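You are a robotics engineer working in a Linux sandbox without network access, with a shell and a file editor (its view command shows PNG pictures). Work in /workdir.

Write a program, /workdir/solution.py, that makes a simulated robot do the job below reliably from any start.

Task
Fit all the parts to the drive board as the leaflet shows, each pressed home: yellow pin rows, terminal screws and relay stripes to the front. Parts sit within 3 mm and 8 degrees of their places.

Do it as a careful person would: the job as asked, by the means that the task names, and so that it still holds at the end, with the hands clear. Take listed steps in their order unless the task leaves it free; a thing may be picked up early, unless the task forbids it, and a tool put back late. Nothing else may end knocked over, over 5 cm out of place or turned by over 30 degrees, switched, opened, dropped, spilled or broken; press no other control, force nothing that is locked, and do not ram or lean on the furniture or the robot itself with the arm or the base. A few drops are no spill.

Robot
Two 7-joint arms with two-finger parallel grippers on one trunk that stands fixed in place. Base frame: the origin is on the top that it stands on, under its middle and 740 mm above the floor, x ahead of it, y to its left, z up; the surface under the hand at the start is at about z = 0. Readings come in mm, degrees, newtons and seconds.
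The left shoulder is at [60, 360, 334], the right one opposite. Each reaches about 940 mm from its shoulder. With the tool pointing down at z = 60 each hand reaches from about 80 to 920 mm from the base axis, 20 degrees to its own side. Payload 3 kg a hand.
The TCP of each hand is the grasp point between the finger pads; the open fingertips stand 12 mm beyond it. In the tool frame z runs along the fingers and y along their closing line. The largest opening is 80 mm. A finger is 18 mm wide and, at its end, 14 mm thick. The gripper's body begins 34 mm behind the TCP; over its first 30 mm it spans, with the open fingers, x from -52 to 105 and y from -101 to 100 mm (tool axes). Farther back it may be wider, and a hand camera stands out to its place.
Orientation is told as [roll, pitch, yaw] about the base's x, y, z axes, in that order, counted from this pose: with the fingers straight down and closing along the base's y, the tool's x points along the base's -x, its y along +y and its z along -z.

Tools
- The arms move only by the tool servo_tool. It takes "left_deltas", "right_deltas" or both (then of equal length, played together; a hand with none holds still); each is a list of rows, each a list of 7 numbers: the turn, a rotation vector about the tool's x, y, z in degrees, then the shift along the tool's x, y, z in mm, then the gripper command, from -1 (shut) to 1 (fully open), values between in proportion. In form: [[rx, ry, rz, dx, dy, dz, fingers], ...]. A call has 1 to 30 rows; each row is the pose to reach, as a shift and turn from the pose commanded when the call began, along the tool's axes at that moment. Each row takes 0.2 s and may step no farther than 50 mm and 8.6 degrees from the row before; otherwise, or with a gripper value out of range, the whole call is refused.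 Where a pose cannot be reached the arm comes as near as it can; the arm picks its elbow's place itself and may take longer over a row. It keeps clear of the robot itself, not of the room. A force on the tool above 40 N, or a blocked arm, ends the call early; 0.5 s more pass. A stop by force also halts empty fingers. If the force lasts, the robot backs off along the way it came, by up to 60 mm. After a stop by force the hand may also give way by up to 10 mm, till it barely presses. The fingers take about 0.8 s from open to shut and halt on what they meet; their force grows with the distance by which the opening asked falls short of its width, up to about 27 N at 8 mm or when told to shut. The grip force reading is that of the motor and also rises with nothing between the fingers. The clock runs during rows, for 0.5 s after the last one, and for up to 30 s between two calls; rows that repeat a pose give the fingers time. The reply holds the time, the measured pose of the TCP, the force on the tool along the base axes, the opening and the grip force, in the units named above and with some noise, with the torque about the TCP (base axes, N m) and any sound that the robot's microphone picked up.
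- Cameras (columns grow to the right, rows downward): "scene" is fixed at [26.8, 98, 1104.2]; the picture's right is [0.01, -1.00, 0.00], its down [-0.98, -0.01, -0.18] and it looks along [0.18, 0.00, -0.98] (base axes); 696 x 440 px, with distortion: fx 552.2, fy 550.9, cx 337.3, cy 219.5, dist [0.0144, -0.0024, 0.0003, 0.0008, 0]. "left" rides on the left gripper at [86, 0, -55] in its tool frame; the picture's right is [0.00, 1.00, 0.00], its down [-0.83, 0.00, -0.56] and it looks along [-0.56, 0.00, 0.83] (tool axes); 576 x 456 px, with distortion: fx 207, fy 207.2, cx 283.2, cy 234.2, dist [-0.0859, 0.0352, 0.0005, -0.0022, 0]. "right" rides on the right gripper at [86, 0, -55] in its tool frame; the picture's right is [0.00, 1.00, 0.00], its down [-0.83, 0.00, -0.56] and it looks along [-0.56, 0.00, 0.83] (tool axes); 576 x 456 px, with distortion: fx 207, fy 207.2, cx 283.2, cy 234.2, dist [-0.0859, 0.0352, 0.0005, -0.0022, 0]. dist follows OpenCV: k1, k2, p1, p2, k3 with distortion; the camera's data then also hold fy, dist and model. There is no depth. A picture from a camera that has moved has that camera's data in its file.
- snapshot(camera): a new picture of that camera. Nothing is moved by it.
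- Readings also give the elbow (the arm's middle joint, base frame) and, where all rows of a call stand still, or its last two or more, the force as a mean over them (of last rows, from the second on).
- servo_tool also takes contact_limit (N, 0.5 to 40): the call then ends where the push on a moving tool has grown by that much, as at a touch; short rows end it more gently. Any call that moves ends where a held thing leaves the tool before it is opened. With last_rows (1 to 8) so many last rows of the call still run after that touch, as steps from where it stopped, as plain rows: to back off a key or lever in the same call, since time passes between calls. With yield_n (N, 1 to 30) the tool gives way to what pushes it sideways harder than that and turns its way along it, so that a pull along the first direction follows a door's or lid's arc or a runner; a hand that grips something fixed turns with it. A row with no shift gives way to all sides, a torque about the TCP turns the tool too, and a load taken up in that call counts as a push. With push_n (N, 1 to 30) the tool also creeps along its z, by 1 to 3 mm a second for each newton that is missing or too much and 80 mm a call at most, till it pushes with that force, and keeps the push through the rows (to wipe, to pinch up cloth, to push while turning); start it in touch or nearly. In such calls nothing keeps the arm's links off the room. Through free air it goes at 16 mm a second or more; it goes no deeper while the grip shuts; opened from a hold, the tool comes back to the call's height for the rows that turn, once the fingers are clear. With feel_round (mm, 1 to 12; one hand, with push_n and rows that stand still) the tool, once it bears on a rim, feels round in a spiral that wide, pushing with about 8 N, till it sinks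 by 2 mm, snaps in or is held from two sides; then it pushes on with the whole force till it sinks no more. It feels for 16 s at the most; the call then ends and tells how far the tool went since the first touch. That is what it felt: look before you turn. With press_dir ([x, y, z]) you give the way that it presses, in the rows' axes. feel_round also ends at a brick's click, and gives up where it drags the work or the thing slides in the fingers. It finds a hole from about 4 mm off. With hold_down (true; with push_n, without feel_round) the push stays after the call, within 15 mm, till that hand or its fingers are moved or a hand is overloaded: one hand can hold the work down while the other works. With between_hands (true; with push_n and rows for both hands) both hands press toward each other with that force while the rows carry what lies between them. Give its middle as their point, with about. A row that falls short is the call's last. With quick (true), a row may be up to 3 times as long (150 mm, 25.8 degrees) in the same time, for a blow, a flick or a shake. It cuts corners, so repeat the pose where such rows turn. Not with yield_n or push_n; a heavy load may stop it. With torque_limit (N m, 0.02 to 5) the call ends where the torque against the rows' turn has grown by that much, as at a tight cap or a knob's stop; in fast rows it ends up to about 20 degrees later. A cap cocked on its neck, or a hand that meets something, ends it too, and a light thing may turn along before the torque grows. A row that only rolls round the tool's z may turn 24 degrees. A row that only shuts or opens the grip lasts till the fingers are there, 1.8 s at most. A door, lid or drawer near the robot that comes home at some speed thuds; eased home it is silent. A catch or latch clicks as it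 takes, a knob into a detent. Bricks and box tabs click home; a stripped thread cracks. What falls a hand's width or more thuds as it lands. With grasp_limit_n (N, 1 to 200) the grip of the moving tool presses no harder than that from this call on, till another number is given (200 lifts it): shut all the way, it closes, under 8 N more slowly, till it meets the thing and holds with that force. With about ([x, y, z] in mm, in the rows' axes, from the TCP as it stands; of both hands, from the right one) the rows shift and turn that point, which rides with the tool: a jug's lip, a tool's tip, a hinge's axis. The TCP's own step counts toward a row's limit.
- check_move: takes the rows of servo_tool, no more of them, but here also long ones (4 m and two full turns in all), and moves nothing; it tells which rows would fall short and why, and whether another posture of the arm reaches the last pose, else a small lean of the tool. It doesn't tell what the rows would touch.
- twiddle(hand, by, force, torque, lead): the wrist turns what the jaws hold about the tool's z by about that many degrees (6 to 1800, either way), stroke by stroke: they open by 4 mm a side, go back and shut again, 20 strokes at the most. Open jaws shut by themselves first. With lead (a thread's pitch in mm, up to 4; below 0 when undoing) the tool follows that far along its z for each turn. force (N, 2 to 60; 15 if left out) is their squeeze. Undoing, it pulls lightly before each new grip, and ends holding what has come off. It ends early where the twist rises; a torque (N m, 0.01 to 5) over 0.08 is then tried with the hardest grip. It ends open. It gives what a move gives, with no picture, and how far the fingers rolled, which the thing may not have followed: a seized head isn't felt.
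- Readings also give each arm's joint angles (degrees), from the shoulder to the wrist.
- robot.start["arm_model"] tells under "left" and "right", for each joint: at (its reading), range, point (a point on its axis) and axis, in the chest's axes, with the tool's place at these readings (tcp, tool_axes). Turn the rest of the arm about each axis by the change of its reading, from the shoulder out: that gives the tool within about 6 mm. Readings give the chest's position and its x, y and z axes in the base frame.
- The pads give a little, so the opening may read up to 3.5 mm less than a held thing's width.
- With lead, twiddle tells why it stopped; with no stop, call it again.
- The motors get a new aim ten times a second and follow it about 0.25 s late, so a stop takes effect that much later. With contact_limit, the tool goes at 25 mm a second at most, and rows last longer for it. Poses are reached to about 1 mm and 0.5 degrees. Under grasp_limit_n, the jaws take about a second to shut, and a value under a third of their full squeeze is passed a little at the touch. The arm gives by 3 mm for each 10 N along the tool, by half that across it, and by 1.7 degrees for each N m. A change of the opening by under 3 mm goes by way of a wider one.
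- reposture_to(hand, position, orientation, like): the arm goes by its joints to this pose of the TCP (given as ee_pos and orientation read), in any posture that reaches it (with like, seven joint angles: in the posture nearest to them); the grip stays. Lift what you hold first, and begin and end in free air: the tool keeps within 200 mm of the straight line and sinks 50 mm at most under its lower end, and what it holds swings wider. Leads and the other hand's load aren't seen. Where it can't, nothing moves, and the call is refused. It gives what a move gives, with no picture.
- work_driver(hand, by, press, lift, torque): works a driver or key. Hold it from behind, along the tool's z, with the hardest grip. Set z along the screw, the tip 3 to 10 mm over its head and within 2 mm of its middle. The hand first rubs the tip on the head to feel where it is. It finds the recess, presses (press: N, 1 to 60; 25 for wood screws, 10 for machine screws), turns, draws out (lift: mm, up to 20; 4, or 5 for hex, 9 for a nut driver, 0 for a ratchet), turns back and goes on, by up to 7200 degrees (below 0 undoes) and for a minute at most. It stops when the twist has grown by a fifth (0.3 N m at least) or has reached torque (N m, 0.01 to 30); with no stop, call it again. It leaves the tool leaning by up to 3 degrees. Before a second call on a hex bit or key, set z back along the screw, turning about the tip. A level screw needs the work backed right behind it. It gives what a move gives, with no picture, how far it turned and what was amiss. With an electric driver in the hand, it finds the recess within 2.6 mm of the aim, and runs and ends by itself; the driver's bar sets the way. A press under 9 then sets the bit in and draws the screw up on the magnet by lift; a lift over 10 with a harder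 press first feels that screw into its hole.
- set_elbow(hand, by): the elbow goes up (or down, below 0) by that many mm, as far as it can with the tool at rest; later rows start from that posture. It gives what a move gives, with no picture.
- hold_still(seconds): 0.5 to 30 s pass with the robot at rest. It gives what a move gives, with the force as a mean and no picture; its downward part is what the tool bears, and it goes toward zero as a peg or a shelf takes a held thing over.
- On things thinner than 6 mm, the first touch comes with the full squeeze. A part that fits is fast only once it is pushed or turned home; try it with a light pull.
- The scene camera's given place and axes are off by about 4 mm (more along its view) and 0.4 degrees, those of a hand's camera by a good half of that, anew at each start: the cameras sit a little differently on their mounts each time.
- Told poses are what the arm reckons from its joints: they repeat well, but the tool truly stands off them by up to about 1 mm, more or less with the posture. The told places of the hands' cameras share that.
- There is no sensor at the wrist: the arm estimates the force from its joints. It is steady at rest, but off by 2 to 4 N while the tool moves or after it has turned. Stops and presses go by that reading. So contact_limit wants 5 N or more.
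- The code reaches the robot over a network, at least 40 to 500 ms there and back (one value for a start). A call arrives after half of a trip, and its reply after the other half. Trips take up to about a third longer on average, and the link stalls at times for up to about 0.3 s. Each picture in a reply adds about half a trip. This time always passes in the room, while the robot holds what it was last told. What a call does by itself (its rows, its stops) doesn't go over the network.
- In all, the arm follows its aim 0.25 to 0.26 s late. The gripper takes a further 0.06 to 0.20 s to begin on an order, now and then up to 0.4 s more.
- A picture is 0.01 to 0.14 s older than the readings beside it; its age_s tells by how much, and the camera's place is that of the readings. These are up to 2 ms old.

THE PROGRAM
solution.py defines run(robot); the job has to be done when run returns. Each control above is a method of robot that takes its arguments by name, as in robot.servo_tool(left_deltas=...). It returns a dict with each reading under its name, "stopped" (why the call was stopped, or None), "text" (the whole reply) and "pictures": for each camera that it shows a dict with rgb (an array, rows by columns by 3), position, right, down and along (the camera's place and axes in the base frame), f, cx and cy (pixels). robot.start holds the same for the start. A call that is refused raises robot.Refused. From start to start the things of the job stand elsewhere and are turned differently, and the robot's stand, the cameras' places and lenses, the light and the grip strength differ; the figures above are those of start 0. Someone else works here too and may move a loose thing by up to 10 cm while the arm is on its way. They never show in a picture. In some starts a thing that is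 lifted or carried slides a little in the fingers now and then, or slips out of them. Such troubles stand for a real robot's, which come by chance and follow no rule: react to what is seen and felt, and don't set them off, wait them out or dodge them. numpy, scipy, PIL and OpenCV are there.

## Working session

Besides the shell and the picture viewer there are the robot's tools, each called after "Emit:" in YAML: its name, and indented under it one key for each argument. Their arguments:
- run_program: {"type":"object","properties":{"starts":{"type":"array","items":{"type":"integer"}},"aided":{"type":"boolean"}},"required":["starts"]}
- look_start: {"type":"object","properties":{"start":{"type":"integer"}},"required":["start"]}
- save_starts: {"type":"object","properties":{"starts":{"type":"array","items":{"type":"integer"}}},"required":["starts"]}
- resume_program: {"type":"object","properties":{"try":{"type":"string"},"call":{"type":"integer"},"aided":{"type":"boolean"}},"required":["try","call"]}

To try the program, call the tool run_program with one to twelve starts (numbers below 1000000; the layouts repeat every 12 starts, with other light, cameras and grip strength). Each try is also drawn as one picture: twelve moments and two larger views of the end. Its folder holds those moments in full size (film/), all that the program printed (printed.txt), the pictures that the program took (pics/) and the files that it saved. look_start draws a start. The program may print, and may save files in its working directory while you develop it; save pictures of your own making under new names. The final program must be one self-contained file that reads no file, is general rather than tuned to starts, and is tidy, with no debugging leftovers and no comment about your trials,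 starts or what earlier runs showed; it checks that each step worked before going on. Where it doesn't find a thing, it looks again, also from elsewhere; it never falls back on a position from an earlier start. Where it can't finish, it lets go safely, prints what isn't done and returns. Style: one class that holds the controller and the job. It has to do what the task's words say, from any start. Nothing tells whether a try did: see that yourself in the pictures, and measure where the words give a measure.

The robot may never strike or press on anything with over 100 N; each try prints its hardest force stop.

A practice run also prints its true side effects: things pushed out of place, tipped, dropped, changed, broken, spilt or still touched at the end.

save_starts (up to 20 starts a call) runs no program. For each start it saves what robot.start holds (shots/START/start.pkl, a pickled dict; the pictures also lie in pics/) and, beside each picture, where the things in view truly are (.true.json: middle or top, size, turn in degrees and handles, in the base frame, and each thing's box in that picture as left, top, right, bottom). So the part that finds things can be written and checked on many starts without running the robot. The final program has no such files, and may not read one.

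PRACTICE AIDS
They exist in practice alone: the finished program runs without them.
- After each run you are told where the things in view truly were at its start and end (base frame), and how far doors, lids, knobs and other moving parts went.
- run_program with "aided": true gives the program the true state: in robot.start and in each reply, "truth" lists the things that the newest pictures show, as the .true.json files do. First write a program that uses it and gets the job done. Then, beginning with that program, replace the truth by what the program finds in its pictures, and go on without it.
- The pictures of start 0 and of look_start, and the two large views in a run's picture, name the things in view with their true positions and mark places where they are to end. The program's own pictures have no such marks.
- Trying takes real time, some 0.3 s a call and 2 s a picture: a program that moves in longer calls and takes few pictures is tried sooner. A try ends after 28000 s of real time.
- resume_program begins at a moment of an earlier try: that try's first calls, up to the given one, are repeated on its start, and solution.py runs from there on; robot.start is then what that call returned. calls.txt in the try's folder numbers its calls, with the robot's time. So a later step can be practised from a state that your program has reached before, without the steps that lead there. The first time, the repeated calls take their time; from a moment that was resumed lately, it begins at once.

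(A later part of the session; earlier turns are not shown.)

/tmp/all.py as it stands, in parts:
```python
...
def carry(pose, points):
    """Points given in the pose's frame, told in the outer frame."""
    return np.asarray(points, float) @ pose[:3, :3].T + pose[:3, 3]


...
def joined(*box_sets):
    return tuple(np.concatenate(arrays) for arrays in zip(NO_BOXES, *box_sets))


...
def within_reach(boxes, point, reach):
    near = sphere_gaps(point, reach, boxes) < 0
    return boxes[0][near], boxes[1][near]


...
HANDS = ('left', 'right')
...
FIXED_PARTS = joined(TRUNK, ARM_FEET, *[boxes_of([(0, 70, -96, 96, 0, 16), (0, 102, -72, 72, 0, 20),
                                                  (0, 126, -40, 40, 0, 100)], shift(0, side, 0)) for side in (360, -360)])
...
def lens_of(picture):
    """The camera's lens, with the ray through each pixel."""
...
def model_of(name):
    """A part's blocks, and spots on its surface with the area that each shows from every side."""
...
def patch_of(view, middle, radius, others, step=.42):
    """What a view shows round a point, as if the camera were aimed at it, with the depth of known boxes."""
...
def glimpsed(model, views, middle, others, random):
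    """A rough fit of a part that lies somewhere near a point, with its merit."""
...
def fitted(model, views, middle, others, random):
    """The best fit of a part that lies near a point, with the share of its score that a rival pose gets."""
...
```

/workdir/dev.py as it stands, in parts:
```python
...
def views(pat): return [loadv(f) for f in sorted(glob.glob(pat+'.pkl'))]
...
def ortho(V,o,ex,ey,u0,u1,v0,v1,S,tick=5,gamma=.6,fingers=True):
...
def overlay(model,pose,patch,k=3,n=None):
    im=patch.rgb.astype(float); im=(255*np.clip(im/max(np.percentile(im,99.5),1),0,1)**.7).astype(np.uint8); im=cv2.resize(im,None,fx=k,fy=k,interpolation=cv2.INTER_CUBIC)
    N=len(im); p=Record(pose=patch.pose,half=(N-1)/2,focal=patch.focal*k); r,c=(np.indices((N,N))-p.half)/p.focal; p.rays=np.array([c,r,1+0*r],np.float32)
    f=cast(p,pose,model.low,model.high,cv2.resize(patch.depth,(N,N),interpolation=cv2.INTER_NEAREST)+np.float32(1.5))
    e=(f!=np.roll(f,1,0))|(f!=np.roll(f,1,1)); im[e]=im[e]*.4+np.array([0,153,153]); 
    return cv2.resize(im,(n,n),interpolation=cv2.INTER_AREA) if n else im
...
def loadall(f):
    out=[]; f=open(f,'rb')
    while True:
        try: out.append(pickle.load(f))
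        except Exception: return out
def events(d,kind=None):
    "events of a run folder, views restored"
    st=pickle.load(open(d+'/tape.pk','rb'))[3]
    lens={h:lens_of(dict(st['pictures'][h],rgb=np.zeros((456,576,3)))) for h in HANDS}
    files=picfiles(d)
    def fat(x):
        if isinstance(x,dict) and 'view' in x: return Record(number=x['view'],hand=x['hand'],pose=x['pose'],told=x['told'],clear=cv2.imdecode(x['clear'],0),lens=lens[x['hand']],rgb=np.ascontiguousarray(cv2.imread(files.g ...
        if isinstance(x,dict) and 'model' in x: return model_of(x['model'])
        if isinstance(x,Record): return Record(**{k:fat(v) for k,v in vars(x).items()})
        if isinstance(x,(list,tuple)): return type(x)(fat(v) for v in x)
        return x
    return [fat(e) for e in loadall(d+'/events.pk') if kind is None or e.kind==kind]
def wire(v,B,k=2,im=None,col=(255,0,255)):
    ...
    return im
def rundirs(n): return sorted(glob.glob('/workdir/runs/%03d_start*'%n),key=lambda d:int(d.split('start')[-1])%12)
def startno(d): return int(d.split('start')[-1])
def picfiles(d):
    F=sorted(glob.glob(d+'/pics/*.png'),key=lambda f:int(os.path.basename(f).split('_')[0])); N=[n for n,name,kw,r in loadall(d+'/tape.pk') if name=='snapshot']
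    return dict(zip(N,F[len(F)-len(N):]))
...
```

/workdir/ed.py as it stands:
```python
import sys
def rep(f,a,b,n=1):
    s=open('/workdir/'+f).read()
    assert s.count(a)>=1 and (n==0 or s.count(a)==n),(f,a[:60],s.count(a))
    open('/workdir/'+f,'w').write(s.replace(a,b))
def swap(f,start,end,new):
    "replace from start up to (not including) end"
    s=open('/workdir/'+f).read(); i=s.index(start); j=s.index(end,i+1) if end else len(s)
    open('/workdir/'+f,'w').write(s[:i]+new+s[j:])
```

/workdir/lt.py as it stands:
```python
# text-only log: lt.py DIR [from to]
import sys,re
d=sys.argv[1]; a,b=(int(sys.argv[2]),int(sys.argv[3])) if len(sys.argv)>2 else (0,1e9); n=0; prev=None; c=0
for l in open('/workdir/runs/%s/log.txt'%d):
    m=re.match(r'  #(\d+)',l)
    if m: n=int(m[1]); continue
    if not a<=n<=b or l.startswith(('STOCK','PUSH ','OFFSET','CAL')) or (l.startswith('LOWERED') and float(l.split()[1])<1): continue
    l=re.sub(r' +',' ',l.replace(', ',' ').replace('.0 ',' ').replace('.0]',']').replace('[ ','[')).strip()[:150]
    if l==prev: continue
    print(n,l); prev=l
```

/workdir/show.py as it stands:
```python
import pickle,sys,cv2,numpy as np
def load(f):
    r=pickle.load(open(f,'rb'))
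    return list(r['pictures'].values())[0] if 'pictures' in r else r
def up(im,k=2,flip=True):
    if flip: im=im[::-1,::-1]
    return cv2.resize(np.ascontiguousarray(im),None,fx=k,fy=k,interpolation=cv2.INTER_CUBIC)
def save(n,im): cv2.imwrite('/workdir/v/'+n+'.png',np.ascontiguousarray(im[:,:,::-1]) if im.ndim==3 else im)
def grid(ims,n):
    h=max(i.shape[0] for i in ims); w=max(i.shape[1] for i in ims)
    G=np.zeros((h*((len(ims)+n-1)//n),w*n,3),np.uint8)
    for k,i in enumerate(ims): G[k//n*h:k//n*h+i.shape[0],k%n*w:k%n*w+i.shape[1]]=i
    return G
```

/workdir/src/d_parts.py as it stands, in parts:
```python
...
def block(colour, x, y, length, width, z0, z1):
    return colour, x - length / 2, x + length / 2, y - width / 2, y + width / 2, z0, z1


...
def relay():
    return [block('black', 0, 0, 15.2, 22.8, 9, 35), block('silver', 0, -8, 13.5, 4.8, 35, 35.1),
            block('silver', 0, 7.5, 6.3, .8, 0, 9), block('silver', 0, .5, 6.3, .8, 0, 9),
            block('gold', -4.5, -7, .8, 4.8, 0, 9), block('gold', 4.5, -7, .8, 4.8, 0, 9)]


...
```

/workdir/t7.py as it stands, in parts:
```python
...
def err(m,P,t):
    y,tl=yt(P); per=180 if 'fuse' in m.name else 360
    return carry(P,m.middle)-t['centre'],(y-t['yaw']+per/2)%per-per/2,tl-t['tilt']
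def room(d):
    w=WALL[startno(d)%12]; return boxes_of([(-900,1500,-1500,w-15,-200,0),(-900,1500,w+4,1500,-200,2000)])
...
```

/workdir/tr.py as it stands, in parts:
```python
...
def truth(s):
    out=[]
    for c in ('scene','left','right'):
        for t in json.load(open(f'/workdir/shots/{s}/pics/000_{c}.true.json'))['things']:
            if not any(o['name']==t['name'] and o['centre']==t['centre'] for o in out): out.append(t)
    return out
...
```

```bash
cd /workdir && python3 lt.py 016_start0 1785 1925 | grep -v 'PRESS\|PUSHED\|stands -\|no camera' | cut -c1-135 | head -30; echo; python3 lt.py 016_start1 175 235 | grep -v 'PRESS\|stands -\|no camera' | cut -c1-135;  python3 lt.py 016_start1 1165 1600 | grep -v 'PRESS\|stands -\|no camera' | cut -c1-135 | head -44
```

```text
1788 FILLED green terminal plug
1788 FILL black relay 42 52
1788 PLAN left x c0.7 w0.7 width 15.2 G [-0. -0. 25.3] [0 0 s10]>[0 0 s8] SOCKET
1789 AGAIN d [-0.3 -0.1 0. ] r [-0. -0. -0.7] e0.9 c1.8 [426.9 -64.9 22.6] [-90.2 0. ] TRUE [428 -65 23] -90 0
1794 AGAIN held d [0.1 -0. 0.2] r [0. 0.4 0. ] e1.2 c1.1 [371.5 98.5 70.5] [-90.1 0.4] TRUE [372 98 71] -90 0
1803 AGAIN held d [-0.4 -0. -0.6] r [0. -3.1 -0. ] e0.3 c1.2 [371.3 98.5 44.3] [-90.2 2.9] TRUE [372 98 44] -90 0
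1811 FIT black relay e0.8 c1.5 r0.86 rest [371.8 98.2 43.7] [-89.6 0. ] TRUE [372 98 44] -90 1
1816 FIT black relay e1.2 c1.5 r0.84 rest [371.9 98.4 43.6] [-90.6 0. ] TRUE [372 98 44] -90 1
1825 FILLED black relay
1825 FILL black relay 42 8
1833 FIT black relay e2.1 c0.3 r0.81 rest [425. -243.8 17.3] [-82.1 0. ] TRUE [426 -244 18] -82 0
1833 PLAN left y c2.1 w1.5 width 22.8 G [0.8 0. 41.9] [-10 0.1 s12]>[-10 0.3 s45] SOCKET
1840 AGAIN d [-0.6 0.8 0.1] r [0.2 0. 1. ] e1.9 c0.7 [425.9 -244.3 17.3] [-83.1 0. ] TRUE [426 -244 18] -82 0
1845 AGAIN held d [0.2 -0.2 0.3] r [0.1 0.4 -0.1] e1.2 c0.9 [327.4 99.7 69.9] [-90. 0.7] TRUE [328 99 70] -90 1
1856 AGAIN held d [-0.5 -0. -0.5] r [0.1 -0.7 -0.1] e0.5 c0.7 [327.8 97.9 40. ] [-90.4 1.1] TRUE [328 98 40] -90 0
1867 FIT black relay e0.8 c1 r0.80 rest [327.3 98.3 40.1] [-90.2 0. ] TRUE [328 98 40] -90 0
1873 FIT black relay e0.9 c0.4 r0.62 rest [327.3 98.5 40.2] [-90.9 0. ] TRUE [328 98 40] -90 0
1879 FIT black relay e0.9 c1 r0.75 rest [327.4 98.3 39.9] [-90.1 0. ] TRUE [328 98 40] -90 0
1885 FIT black relay e0.8 c0.7 r0.81 rest [327.4 98.5 39.9] [-92. 0.] TRUE [328 98 40] -90 0
1891 FIT black relay e0.9 c0.4 r0.72 rest [327.3 98.4 40.1] [-91.4 0. ] TRUE [328 98 40] -90 0
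1900 FIT black relay e0.9 c0.6 r0.70 rest [327.3 98.6 39.9] [-89.9 0. ] TRUE [328 98 40] -90 0
1909 FIT black relay e0.9 c1.1 r0.73 rest [327.3 98.5 40.2] [-89.7 0. ] TRUE [328 98 40] -90 0
1915 FIT black relay e0.5 c1 r0.78 rest [327.2 98.4 40.1] [-89. 0.] TRUE [328 98 40] -90 0
1921 FIT black relay e0.8 c0.4 r0.71 rest [327.2 98.3 40.1] [-91.4 0. ] TRUE [328 98 40] -90 0
1925 FIT black relay e0.9 c0.6 r0.74 rest [327.2 98.5 39.9] [-90.4 0. ] TRUE [328 98 40] -90 0
1925 UNFILLED black relay
1925 FILL white radio module 42 -42
1925 UNFILLED white radio module
1925 FILL purple gyro module -8 -42
1925 UNFILLED purple gyro module

175 PUSHED 4.6
176 UNFILLED white radio module
176 FILL purple gyro module -8 -42
184 FIT purple gyro module e0.9 c1.3 r0.66 rest [351.8 390.5 20.1] [163.3 0. ] TRUE [352 391 19] 164 0
184 PLAN right x c2.8 w2.3 width 21 G [0. 0.9 15.9] [5 0 s15]>[5 0.5 s12] SOCKET
186 AGAIN d [0.1 -0.1 0. ] r [0. 0. -0.2] e1.1 c1 [351.7 390.6 20.1] [163.5 0. ] TRUE [352 391 19] 164 0
194 AGAIN held d [0.6 -0.3 0.8] r [-0. 2.3 -0. ] e1.5 c0.1 [277.9 147.2 59.6] [-89.9 2.1] TRUE [279 148 60] -90 0
202 PUSHED 5.7
202 AGAIN held d [-0.3 0.2 -0.4] r [0. 0.5 0. ] e1 c0.2 [277. 147.4 30.3] [-90. 0.3] TRUE [278 148 30] -90 2
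210 FIT purple gyro module e1.2 c1.2 r0.65 rest [277.7 147.5 30.5] [-90.5 0. ] TRUE [278 148 30] -90 2
217 FIT purple gyro module e1.1 c1.2 r0.64 rest [278.1 147.6 30.7] [-91.8 0. ] TRUE [278 148 30] -90 2
223 FIT purple gyro module e1.2 c1.2 r0.63 rest [277.4 148.2 29.9] [-90.1 0. ] TRUE [278 148 30] -90 2
229 FIT purple gyro module e1.1 c1.3 r0.68 rest [277.5 147.9 30.7] [-92.9 0. ] TRUE [278 148 30] -90 2
235 FIT purple gyro module e1.1 c1.3 r0.63 rest [278. 147.8 30.4] [-90.5 0. ] TRUE [278 148 30] -90 2
1165 FILLED green terminal plug
1165 FILL black relay 42 52
1178 FIT black relay e1.7 c1.3 r0.86 rest [322.7 -108.4 23.1] [83.4 0. ] TRUE [323 -108 23] 85 0
1182 FIT black relay e1.8 c1.3 r0.87 rest [322.6 -108.3 22.9] [84.4 0. ] TRUE [323 -108 23] 85 0
1182 PLAN left x c0.7 w0.7 width 15.2 G [-0. -0. 25.3] [-0 0 s12]>[-0 0 s8] SOCKET
1184 AGAIN d [1. 0.3 -0. ] r [-0. -0. -1.1] e1.3 c1.2 [323.5 -108.7 22.9] [85.5 0. ] TRUE [323 -108 23] 85 0
1191 AGAIN held d [0.6 0.3 0.9] r [0. 0.1 0.1] e1.6 c1.5 [371.6 98. 69.9] [-90. 0.1] TRUE [372 98 70] -90 0
1203 PUSHED 12.4
1203 AGAIN held d [-0.4 -0.3 -0.5] r [-0.2 -0.9 0. ] e1 c1.7 [372.2 98.2 39.8] [-90. 1.1] TRUE [372 98 40] -90 0
1217 FIT black relay e1.2 c0.3 r0.80 rest [371.9 97.6 40.2] [-91.1 0. ] TRUE [372 98 40] -90 0
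1224 PUSHED 2.6
1225 FILLED black relay
1225 FILL black relay 42 8
1230 FIT black relay e1.2 c0.2 r0.98 rest [325.1 -183.7 -12. ] [86.6 0. ] TRUE [390 7 24] -13 0
1236 FIT black relay e0.5 c0.1 r0.75 rest [313.2 -192.9 -5.2] [-120.1 90. ] TRUE [390 7 24] -13 0
1236 SETBACK the black relay is not where it was seen
1254 FIT black relay e1.1 c-0.4 r0.64 [202.2 -27.1 -3.8] [176.6 166. ] TRUE [390 7 24] -13 0
1263 FIT black relay e1.6 c-0.5 r0.40 rest [192.7 -33. -18.8] [-5.8 179.7] TRUE [390 7 24] -13 0
1273 FIT black relay e-0 c0.6 r0.94 rest [191.5 -33.5 -11.6] [-21.1 90. ] TRUE [390 7 24] -13 0
1273 SETBACK the black relay is not where it was seen
1293 FIT black relay e0.4 c1 r0.82 rest [390.6 6.2 19.1] [-18.9 0. ] TRUE [390 7 24] -13 0
1293 PLAN left y c1.5 w1.4 width 22.8 G [-0. 0. 41.3] [-0 0 s9]>[0 0.1 s36] SOCKET
1295 AGAIN d [-4.6 0.2 -0. ] r [0. 0. -5.1] e0.7 c1.3 [386.2 7.5 19.1] [-13.7 0. ] TRUE [390 7 24] -13 0
1295 SETBACK the black relay has moved
1301 FIT black relay e1.1 c0.9 r0.95 rest [389.6 6.7 23.2] [-16.1 0. ] TRUE [390 7 24] -13 0
1305 FIT black relay e0.5 c1.2 r0.93 rest [384.4 3.7 14.8] [13.8 0. ] TRUE [390 7 24] -13 0
1305 PLAN left x c0.9 w0.7 width 15.2 G [0. 0.4 31.2] [10 0.1 s15]>[10 0.1 s11] SOCKET
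1307 AGAIN d [-2.8 -3.8 -0.5] r [-0.1 0. 0.4] e0.2 c-0 [387.4 7.3 14.8] [13.5 0. ] TRUE [390 7 24] -13 0
1307 SETBACK the black relay has moved
1313 FIT black relay e0.7 c0.8 r0.97 rest [390.7 5.5 15.4] [-21. 0.] TRUE [390 7 24] -13 0
1317 FIT black relay e0.5 c1 r0.96 rest [387.6 5. 11.7] [-4.5 0. ] TRUE [390 7 24] -13 0
1317 PLAN left y c1.6 w1.4 width 22.8 G [-0. 0. 41.3] [-0 0.1 s9]>[-0 0.1 s27] SOCKET
1319 AGAIN d [-1.1 2.6 0. ] r [-0. -0. 4.8] e0.4 c1.4 [388.9 7.4 11.7] [-9.3 0. ] TRUE [390 7 24] -13 0
1324 AGAIN held d [-1.2 -0.1 -1.3] r [-0.1 -11.5 -0. ] e0.1 c0.1 [328.2 96.6 72. ] [-90.2 11.4] TRUE [328 96 82] -96 0
1331 PUSHED 14.1
1331 AGAIN held d [-0.6 0.3 -0.7] r [-0. 1.6 0. ] e0 c0.5 [327.5 97.5 38.4] [-90.4 1.4] TRUE [328 94 47] -89 13
1343 FIT black relay e0.6 c1 r0.77 rest [326.2 93.9 47.3] [-88.7 0. ] TRUE [327 96 48] -89 9
1349 FIT black relay e0.6 c0.7 r0.74 [327.5 94.7 47.5] [-89.7 6. ] TRUE [327 96 48] -89 9
1349 UNFILLED black relay
1349 FILL white radio module 42 -42
1349 UNFILLED white radio module
1349 FILL purple gyro module -8 -42
1355 FIT purple gyro module e1.2 c1.4 r0.67 rest [277.7 147.6 30.4] [-90.7 0. ] TRUE [278 148 30] -90 2
1361 FIT purple gyro module e1.3 c1.2 r0.69 rest [278.1 147.6 30.9] [-91. 0.] TRUE [278 148 30] -90 2
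```

```bash
cd /workdir && cat >> dev.py <<'EOF'
def fatten(d):
    "function restoring the views of one raw event"
    st=pickle.load(open(d+'/tape.pk','rb'))[3]; lens={h:lens_of(dict(st['pictures'][h],rgb=np.zeros((456,576,3)))) for h in HANDS}; files=picfiles(d)
    def fat(x):
        if isinstance(x,dict) and 'view' in x: return Record(number=x['view'],hand=x['hand'],pose=x['pose'],told=x['told'],clear=cv2.imdecode(x['clear'],0),lens=lens[x['hand']],rgb=np.ascontiguousarray(cv2.imread(files.get(x['view'],d+'/pics/000_%s.png'%x['hand']))[...,::-1]))
        if isinstance(x,dict) and 'model' in x: return model_of(x['model'])
        if isinstance(x,Record): return Record(**{k:fat(v) for k,v in vars(x).items()})
        if isinstance(x,(list,tuple)): return type(x)(fat(v) for v in x)
        return x
    return fat
def raw(d,kind): return [e for e in loadall(d+'/events.pk') if e.kind==kind]
def groundof(e,p): return within_reach(joined(e.walls,e.supports,FIXED_PARTS),p,60)
EOF
cat > sf.py <<'EOF'
# show fits: sf.py DIR n n n
from dev import *
d='/workdir/runs/'+sys.argv[1]; fat=fatten(d); ims=[]
for e in loadall(d+'/events.pk'):
    if str(e.n) in sys.argv[2:] and e.kind in('fit','again'):
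        e=fat(e); m=e.model; c=carry(e.fit.pose,m.middle)
        for v in (e.views if e.kind=='fit' else [e.view]):
            p=patch_of(v,c,m.radius+12,groundof(e,c)); ims+=[cv2.resize(p.rgb,(200,200),interpolation=cv2.INTER_CUBIC),overlay(m,e.fit.pose,p,n=200)]
save('a',grid(ims,8))
EOF
python3 sf.py 016_start1 1230 1293 1301 1313
```

```text
Traceback (most recent call last):
  File "/workdir/sf.py", line 9, in <module>
    save('a',grid(ims,8))
             ~~~~^^^^^^^
  File "/workdir/show.py", line 10, in grid
    h=max(i.shape[0] for i in ims); w=max(i.shape[1] for i in ims)
ValueError: max() iterable argument is empty
```

View /workdir/v/a.png

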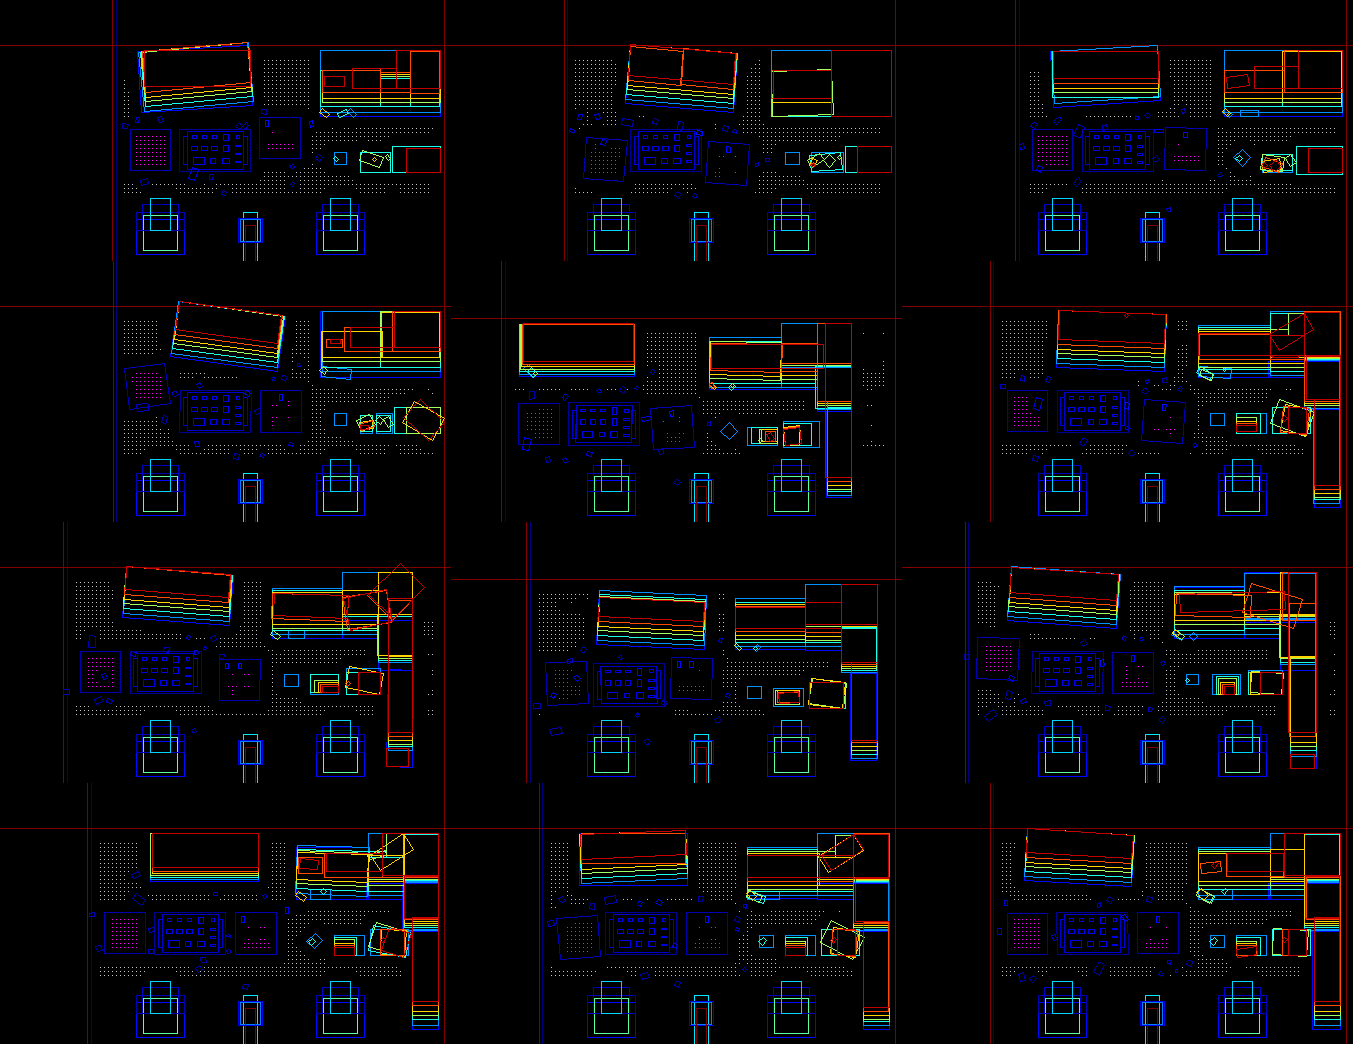

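```bash
cd /workdir && sed -i 's/if str(e.n) in sys.argv\[2:\]/if str(e.n-1) in sys.argv[2:]/; s/200,200/160,160/; s/n=200/n=160/' sf.py && python3 sf.py 016_start1 1230 1293 1301 1313
```

```text
(no output)
```

View /workdir/v/a.png

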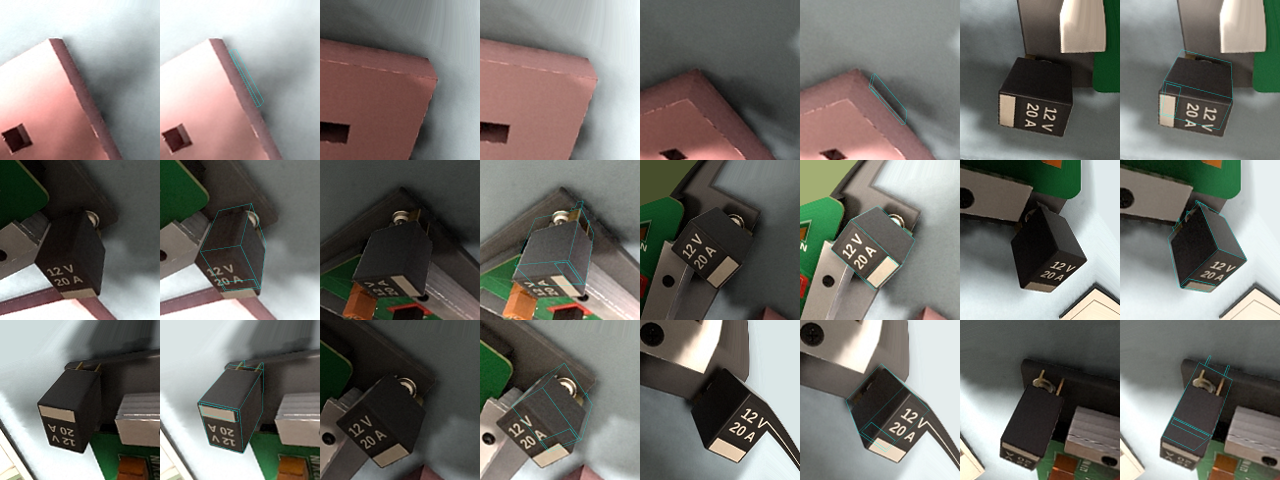

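```bash
cd /workdir && cat > a.py <<'EOF'
from dev import *
ims=[]
for d,ns in (('016_start0',(1116,1834)),('016_start1',(1179,1218))):
    d='runs/'+d; fat=fatten(d)
    for e in raw(d,'fit'):
        if e.n in ns:
            e=fat(e); P=e.fit.pose; ims.append(ortho(e.views,carry(P,(0,0,35)),P[:3,0],P[:3,1],-12,12,-15,15,.08))
save('a',grid(ims,4))
EOF
python3 a.py
```

```text
(no output)
```

View /workdir/v/a.png

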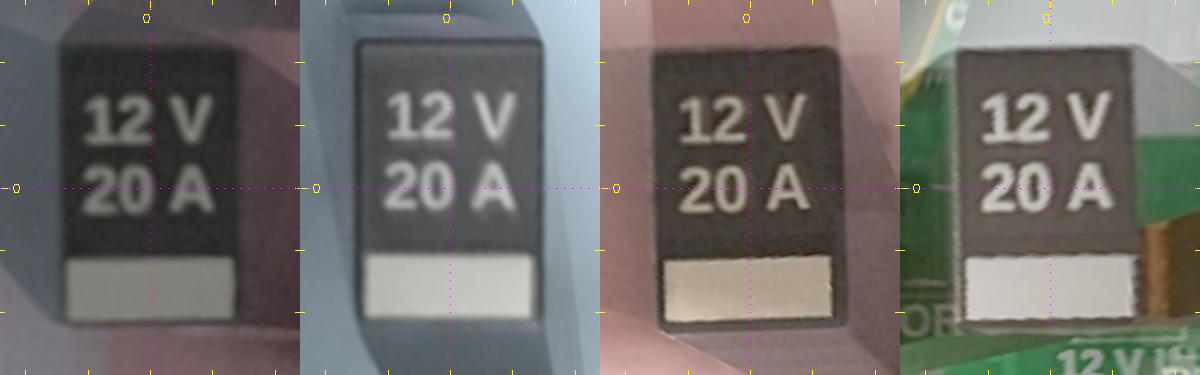

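```bash
cd /workdir && cat > t19.py <<'EOF'
# refit recorded examinations: t19.py NAMEPART run run ...   (run 15 = 'part' events)
from dev import *
from multiprocessing import Pool
from t7 import err,room
def cases(d,part):
    fat=fatten(d); seen={}
    for e in loadall(d+'/events.pk'):
        if e.kind=='part' and part in e.truth['name'] and len(e.views)>2:
            e=fat(e); yield Record(n=e.n,model=model_of(e.truth['name']),views=e.views[:3],middle=np.array(e.truth['centre'])+(3,-3,4),truth=e.now,walls=room(d),supports=e.supports)
        if e.kind=='fit' and part in e.model['model']:
            k=(e.model['model'],*(e.middle/12).round()); seen[k]=seen.get(k,0)+1
            if seen[k]<=3: yield fat(e)
def job(a):
    d,part=a; R=np.random.default_rng(0); out=[]
    for e in cases(d,part):
        c=glimpsed(e.model,e.views,e.middle,groundof(e,e.middle),R).middle; f=fitted(e.model,e.views,c,groundof(e,c),R)
        t=min((t for t in e.truth if t['name']==e.model.name),key=lambda t:np.linalg.norm(e.middle-t['centre']),default=None)
        if t and np.linalg.norm(e.middle-t['centre'])>25: t=None
        f.model=e.model.name; vars(f).update(d=d.split('/')[-1],n=e.n,t=t,err=t and err(e.model,f.pose,t),c=carry(f.pose,e.model.middle)); out.append(f)
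    return out
if __name__=='__main__':
    O=sum(Pool(2).map(job,[(d,sys.argv[1]) for a in sys.argv[2:] for d in rundirs(int(a))][::-1],1),[]); pickle.dump(O,open('refits.pkl','wb')); G=[]
    for f in O:
        good=f.t and np.abs(f.err[0]).max()<2 and abs(f.err[1])<5 and abs(f.err[2])<7
        if good: G.append(f)
        else: print(f.d,f.n-1,f.model[:12],'e%.1f c%.1f r%.2f'%(f.edges,f.colour,f.rival),f.c.round(),'NONE' if not f.t else '%s y%.0f t%.0f'%(f.err[0].round(1),*f.err[1:]))
    print(len(G),'of',len(O),'sum',np.sort([f.edges+f.colour for f in G])[:5],'e',np.sort([f.edges for f in G])[:5],'c',np.sort([f.colour for f in G])[:5],'r',np.sort([f.rival for f in G])[-8:],'rms',np.std([np.r_[f.err[0],f.err[1]] for f in G],0))
EOF
time python3 t19.py relay 15 16
cat > a.py <<'EOF'
from ed import *
rep('src/d_parts.py',"block('gold', 4.5, -7, .8, 4.8, 0, 9)]","block('gold', 4.5, -7, .8, 4.8, 0, 9),\n            *[block('silver', x, y, length, 3.5, 35, 35.1) for x, length in ((-2.5, 4.8), (3.4, 2.4)) for y in (0, 5.6)]]")
EOF
python3 a.py; time python3 t19.py relay 15 16
```

```text
016_start1 937 black relay e0.4 c1.0 r0.98 [388.   7.  16.] [-1.9 -0.4 -8. ] y2 t0
016_start1 941 black relay e0.2 c0.9 r0.98 [388.   6.  11.] [ -1.8  -1.2 -12.7] y5 t0
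016_start1 1230 black relay e1.2 c0.3 r0.98 [ 328. -184.  -13.] NONE
016_start1 1236 black relay e0.5 c0.0 r0.84 [ 311. -192.   -7.] NONE
016_start1 1254 black relay e1.1 c-0.1 r1.00 [205. -26. -12.] NONE
016_start1 1263 black relay e0.0 c0.0 r0.00 [185. -33. -20.] NONE
016_start1 1273 black relay e-0.0 c0.6 r0.91 [188. -40. -12.] NONE
016_start1 1293 black relay e0.3 c1.2 r0.92 [388.   6.  19.] [-2.1 -1.  -5.5] y47 t0
016_start1 1301 black relay e1.0 c0.8 r0.94 [390.   7.  23.] [-0.3  0.1 -0.8] y-178 t0
016_start1 1305 black relay e0.3 c1.1 r0.93 [383.   3.  14.] [-7.4 -4.2 -9.8] y11 t0
016_start1 1313 black relay e0.7 c0.9 r0.96 [391.   5.  16.] [ 0.7 -1.6 -8.5] y-8 t0
016_start1 1317 black relay e0.5 c0.9 r0.99 [388.   5.  15.] [-2.2 -1.7 -9.4] y158 t0
016_start1 1343 black relay e0.2 c0.9 r0.95 [328.  94.  44.] [ 0.9 -2.1 -4.1] y-112 t-9
016_start0 2468 black relay e0.4 c0.7 r0.96 [265. 272.   6.] NONE
016_start0 2475 black relay e0.1 c1.0 r0.88 [273. 270.   6.] NONE
015_start75 248 black relay e0.3 c1.4 r1.00 [386.   7.  15.] [-4.7 -2.2 -9.3] y38 t0
015_start73 202 black relay e0.2 c0.7 r0.92 [379.   7.  15.] NONE
39 of 56 sum [1.28 1.32 1.47 1.55 1.55] e [0.62 0.66 0.79 0.82 0.82] c [0.13 0.27 0.3  0.42 0.44] r [0.9  0.9  0.91 0.91 0.92 0.94 0.95 0.98] rms [0.52 0.43 0.37 0.86]
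016_start1 937 black relay e0.4 c0.9 r0.96 [388.   6.  16.] [-2.  -0.5 -7.9] y2 t0
016_start1 941 black relay e0.2 c0.9 r0.99 [389.   6.  11.] [ -1.5  -1.3 -13.1] y4 t0
016_start1 1230 black relay e1.1 c0.2 r0.97 [ 325. -184.   -8.] NONE
016_start1 1236 black relay e0.4 c0.3 r0.90 [ 315. -191.   -6.] NONE
016_start1 1254 black relay e1.0 c-0.5 r0.57 [201. -26.  -4.] NONE
016_start1 1263 black relay e0.0 c0.0 r0.00 [186. -30. -27.] NONE
016_start1 1273 black relay e0.2 c0.8 r0.87 [192. -40. -12.] NONE
016_start1 1293 black relay e0.5 c1.1 r0.82 [391.   6.  20.] [ 0.5 -0.7 -4.5] y-5 t0
016_start1 1305 black relay e0.5 c1.0 r0.93 [384.   3.  15.] [-5.7 -3.7 -8.6] y28 t0
016_start1 1313 black relay e0.7 c0.8 r0.92 [391.   6.  16.] [ 0.7 -1.5 -8. ] y-8 t0
016_start1 1317 black relay e0.8 c0.9 r0.89 [390.   6.  18.] [-0.2 -0.7 -6.3] y-1 t0
016_start1 1343 black relay e0.2 c0.8 r0.96 [328.  94.  44.] [ 1.  -2.1 -4.4] y-112 t-9
016_start1 1622 black relay e0.5 c0.5 r0.89 [328.  98.  41.] [ 0.1 -0.1 -2.8] y179 t-1
016_start0 2468 black relay e0.4 c0.9 r0.91 [261. 272.   9.] NONE
016_start0 2475 black relay e0.4 c0.9 r0.77 [272. 272.  12.] NONE
015_start75 248 black relay e1.0 c1.2 r0.92 [391.   9.  23.] [-0.4  0.1 -1.1] y178 t0
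015_start73 202 black relay e0.1 c0.8 r0.87 [373.   7.  12.] NONE
39 of 56 sum [1.63 1.69 1.76 1.85 1.87] e [0.89 0.96 0.97 0.98 1.07] c [0.33 0.34 0.34 0.49 0.5 ] r [0.83 0.83 0.85 0.85 0.86 0.86 0.86 0.88] rms [0.53 0.42 0.35 0.76]
real	2m21.618s
user	3m35.766s
sys	0m8.119s

real	1m50.169s
user	3m20.965s
sys	0m7.465s
```

```bash
cd /workdir && ls && wc -l src/*.py && cat mk.sh && cat e10.py && cat ed.py
```

```text
a.py
ba.py
core.py
dev.py
devwrap.py
e1.py
e10.py
e11.py
e2.py
e3.py
e4.py
e5.py
e6.py
e7.py
e8.py
e9.py
ed.py
fits.pkl
glimpse.pkl
good.pkl
kin.py
lg.py
lt.py
mk.sh
mock.py
motion0.py
pics
pu.py
reach.py
refits.pkl
runs
sf.py
shots
show.py
sight.pkl
solution.py
src
start0
t1.py
t10.py
t11.py
t12.py
t13.py
t14.py
t15.py
t16.py
t17.py
t18.py
t19.py
t2.py
t3.py
t4.py
t5.py
t6.py
t7.py
t8.py
t9.py
top.txt
tr.py
truth.pkl
truthlit.py
v
worlds.pkl
   333 src/a_geometry.py
    83 src/b_camera.py
    90 src/c_board.py
   110 src/d_parts.py
   258 src/e_vision.py
   215 src/f_room.py
   108 src/g_grasps.py
   251 src/h_motion.py
   211 src/i_look.py
    91 src/j_plan.py
   193 src/k_handle.py
  1943 total
cat src/*.py devwrap.py truthlit.py "$1" > solution.py

def wrap(name, after=None, before=None):
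    inner = getattr(Assembler, name)
    def method(self, *a, **kw):
        if before: before(self, *a, **kw)
        r = inner(self, *a, **kw)
        if after: after(self, r, *a, **kw)
        return r
    setattr(Dev, name, method)
def yt(P): return np.degrees([np.arctan2(P[1, 0], P[0, 0]), np.arccos(np.clip(P[2, 2], -1, 1))])
def versus(j, model, pose):
    c = carry(pose, model.middle); T = [t for t in j.robot.truth or [] if t['name'] == model.name]
    t = min(T, key=lambda t: np.linalg.norm(c - t['centre']), default=None)
    return '%s %s' % (c.round(1), yt(pose).round(1)) + (' TRUE %s %s %s' % (t['centre'], t['yaw'], t['tilt']) if t else '')
def tilt(T): return np.degrees(np.arccos(min(1, -T[2, 2]))) * np.sign(T[2, 0])
def desc(p):
    g = p.start.grasps; i = p.index; G = g.poses[i]
    return '%s %s c%.1f w%.1f width %.1f G %s [%.0f %.1f s%.0f]>[%.0f %.1f s%.0f]' % (p.arm.name, 'xyz'[np.abs(G[:3, 1]).argmax()], p.cost, g.weakness[i], g.width[i], G[:3, 3], *[x for s in (p.start, p.goal) for x in (tilt(s.pose @ G), s.costs[i], s.strains[p.arm.name, g.way[i]])]) + (' skew%d' % p.start.skew if p.start.skew else '') + (' SOCKET' if p.goal.in_socket else ' @%s t%.0f' % (p.goal.pose[:3, 3].round().astype(int), yt(p.goal.pose)[1]))
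def stock(j, r, views):
    j.event('stock', views=views, truth=j.robot.truth)
    for t in j.things:
        if not t.examined: log('STOCK', t.model.name, t.middle)
wrap('take_stock', stock)
wrap('fill', before=lambda j, s: log('FILL', s.name, s.x, s.y), after=lambda j, r, s: log('FILLED' if r else 'UNFILLED', s.name))
wrap('plan', lambda j, r, t, s: log('PLAN', desc(r)), lambda j, t, s: j.event('plan', thing=t, socket=s, bare=j.bare, arm=j.arm.name, joints=[j.reading[h + '_joint angles'] for h in HANDS]))
def again(j, f, view, model, pose, doubt, axes=np.eye(4)):
    T = j.tool(); d = inverse(T)[:3, :3] @ (carry(f.pose, model.middle) - carry(pose, model.middle)); r = inverse(T)[:3, :3] @ rotation_vector(f.pose @ inverse(pose))
    log('AGAIN', 'held' if j.arm.held else '', 'd', d, 'r', r, 'e%.1f c%.1f' % (f.edges, f.colour), versus(j, model, f.pose))
    j.event('again', view=view, model=model, pose=pose, fit=f, tool=T, width=j.width(), held=bool(j.arm.held), truth=j.robot.truth)
wrap('seen_again', again)
wrap('board_offset', lambda j, r, v: log('OFFSET', r.round(2), len(find_labels(v, j.board, 3))))
wrap('push', lambda j, r, d, f: log('PUSHED %.1f' % (j.top - r[2, 3])), lambda j, d, f: (setattr(j, 'top', j.tool()[2, 3]), log('PUSH', d, f)))
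wrap('lower', lambda j, r, g: log('LOWERED %.1f' % r))
wrap('press', before=lambda j, t, s: log('PRESS'))
wrap('calibrate', lambda j, r: log('CAL', j.arm.name, show(j.arm.frame), show(j.arm.mount), show(j.board)))
_fitted = fitted
def fitted(model, views, middle, others, random):
    f = _fitted(model, views, middle, others, random)
    log('FIT', model.name, 'e%.1f c%.1f r%.2f' % (f.edges, f.colour, f.rival), 'rest' * f.resting, versus(JOB, model, f.pose))
    JOB.event('fit', views=views, middle=middle, fit=f, model=model, truth=JOB.robot.truth)
    return f
def run(robot):
    global JOB
    JOB = Dev(robot)
    try: JOB.work()
    except Exception:
        import traceback; log(traceback.format_exc()); raise
import sys
def rep(f,a,b,n=1):
    s=open('/workdir/'+f).read()
    assert s.count(a)>=1 and (n==0 or s.count(a)==n),(f,a[:60],s.count(a))
    open('/workdir/'+f,'w').write(s.replace(a,b))
def swap(f,start,end,new):
    "replace from start up to (not including) end"
    s=open('/workdir/'+f).read(); i=s.index(start); j=s.index(end,i+1) if end else len(s)
    open('/workdir/'+f,'w').write(s[:i]+new+s[j:])
```

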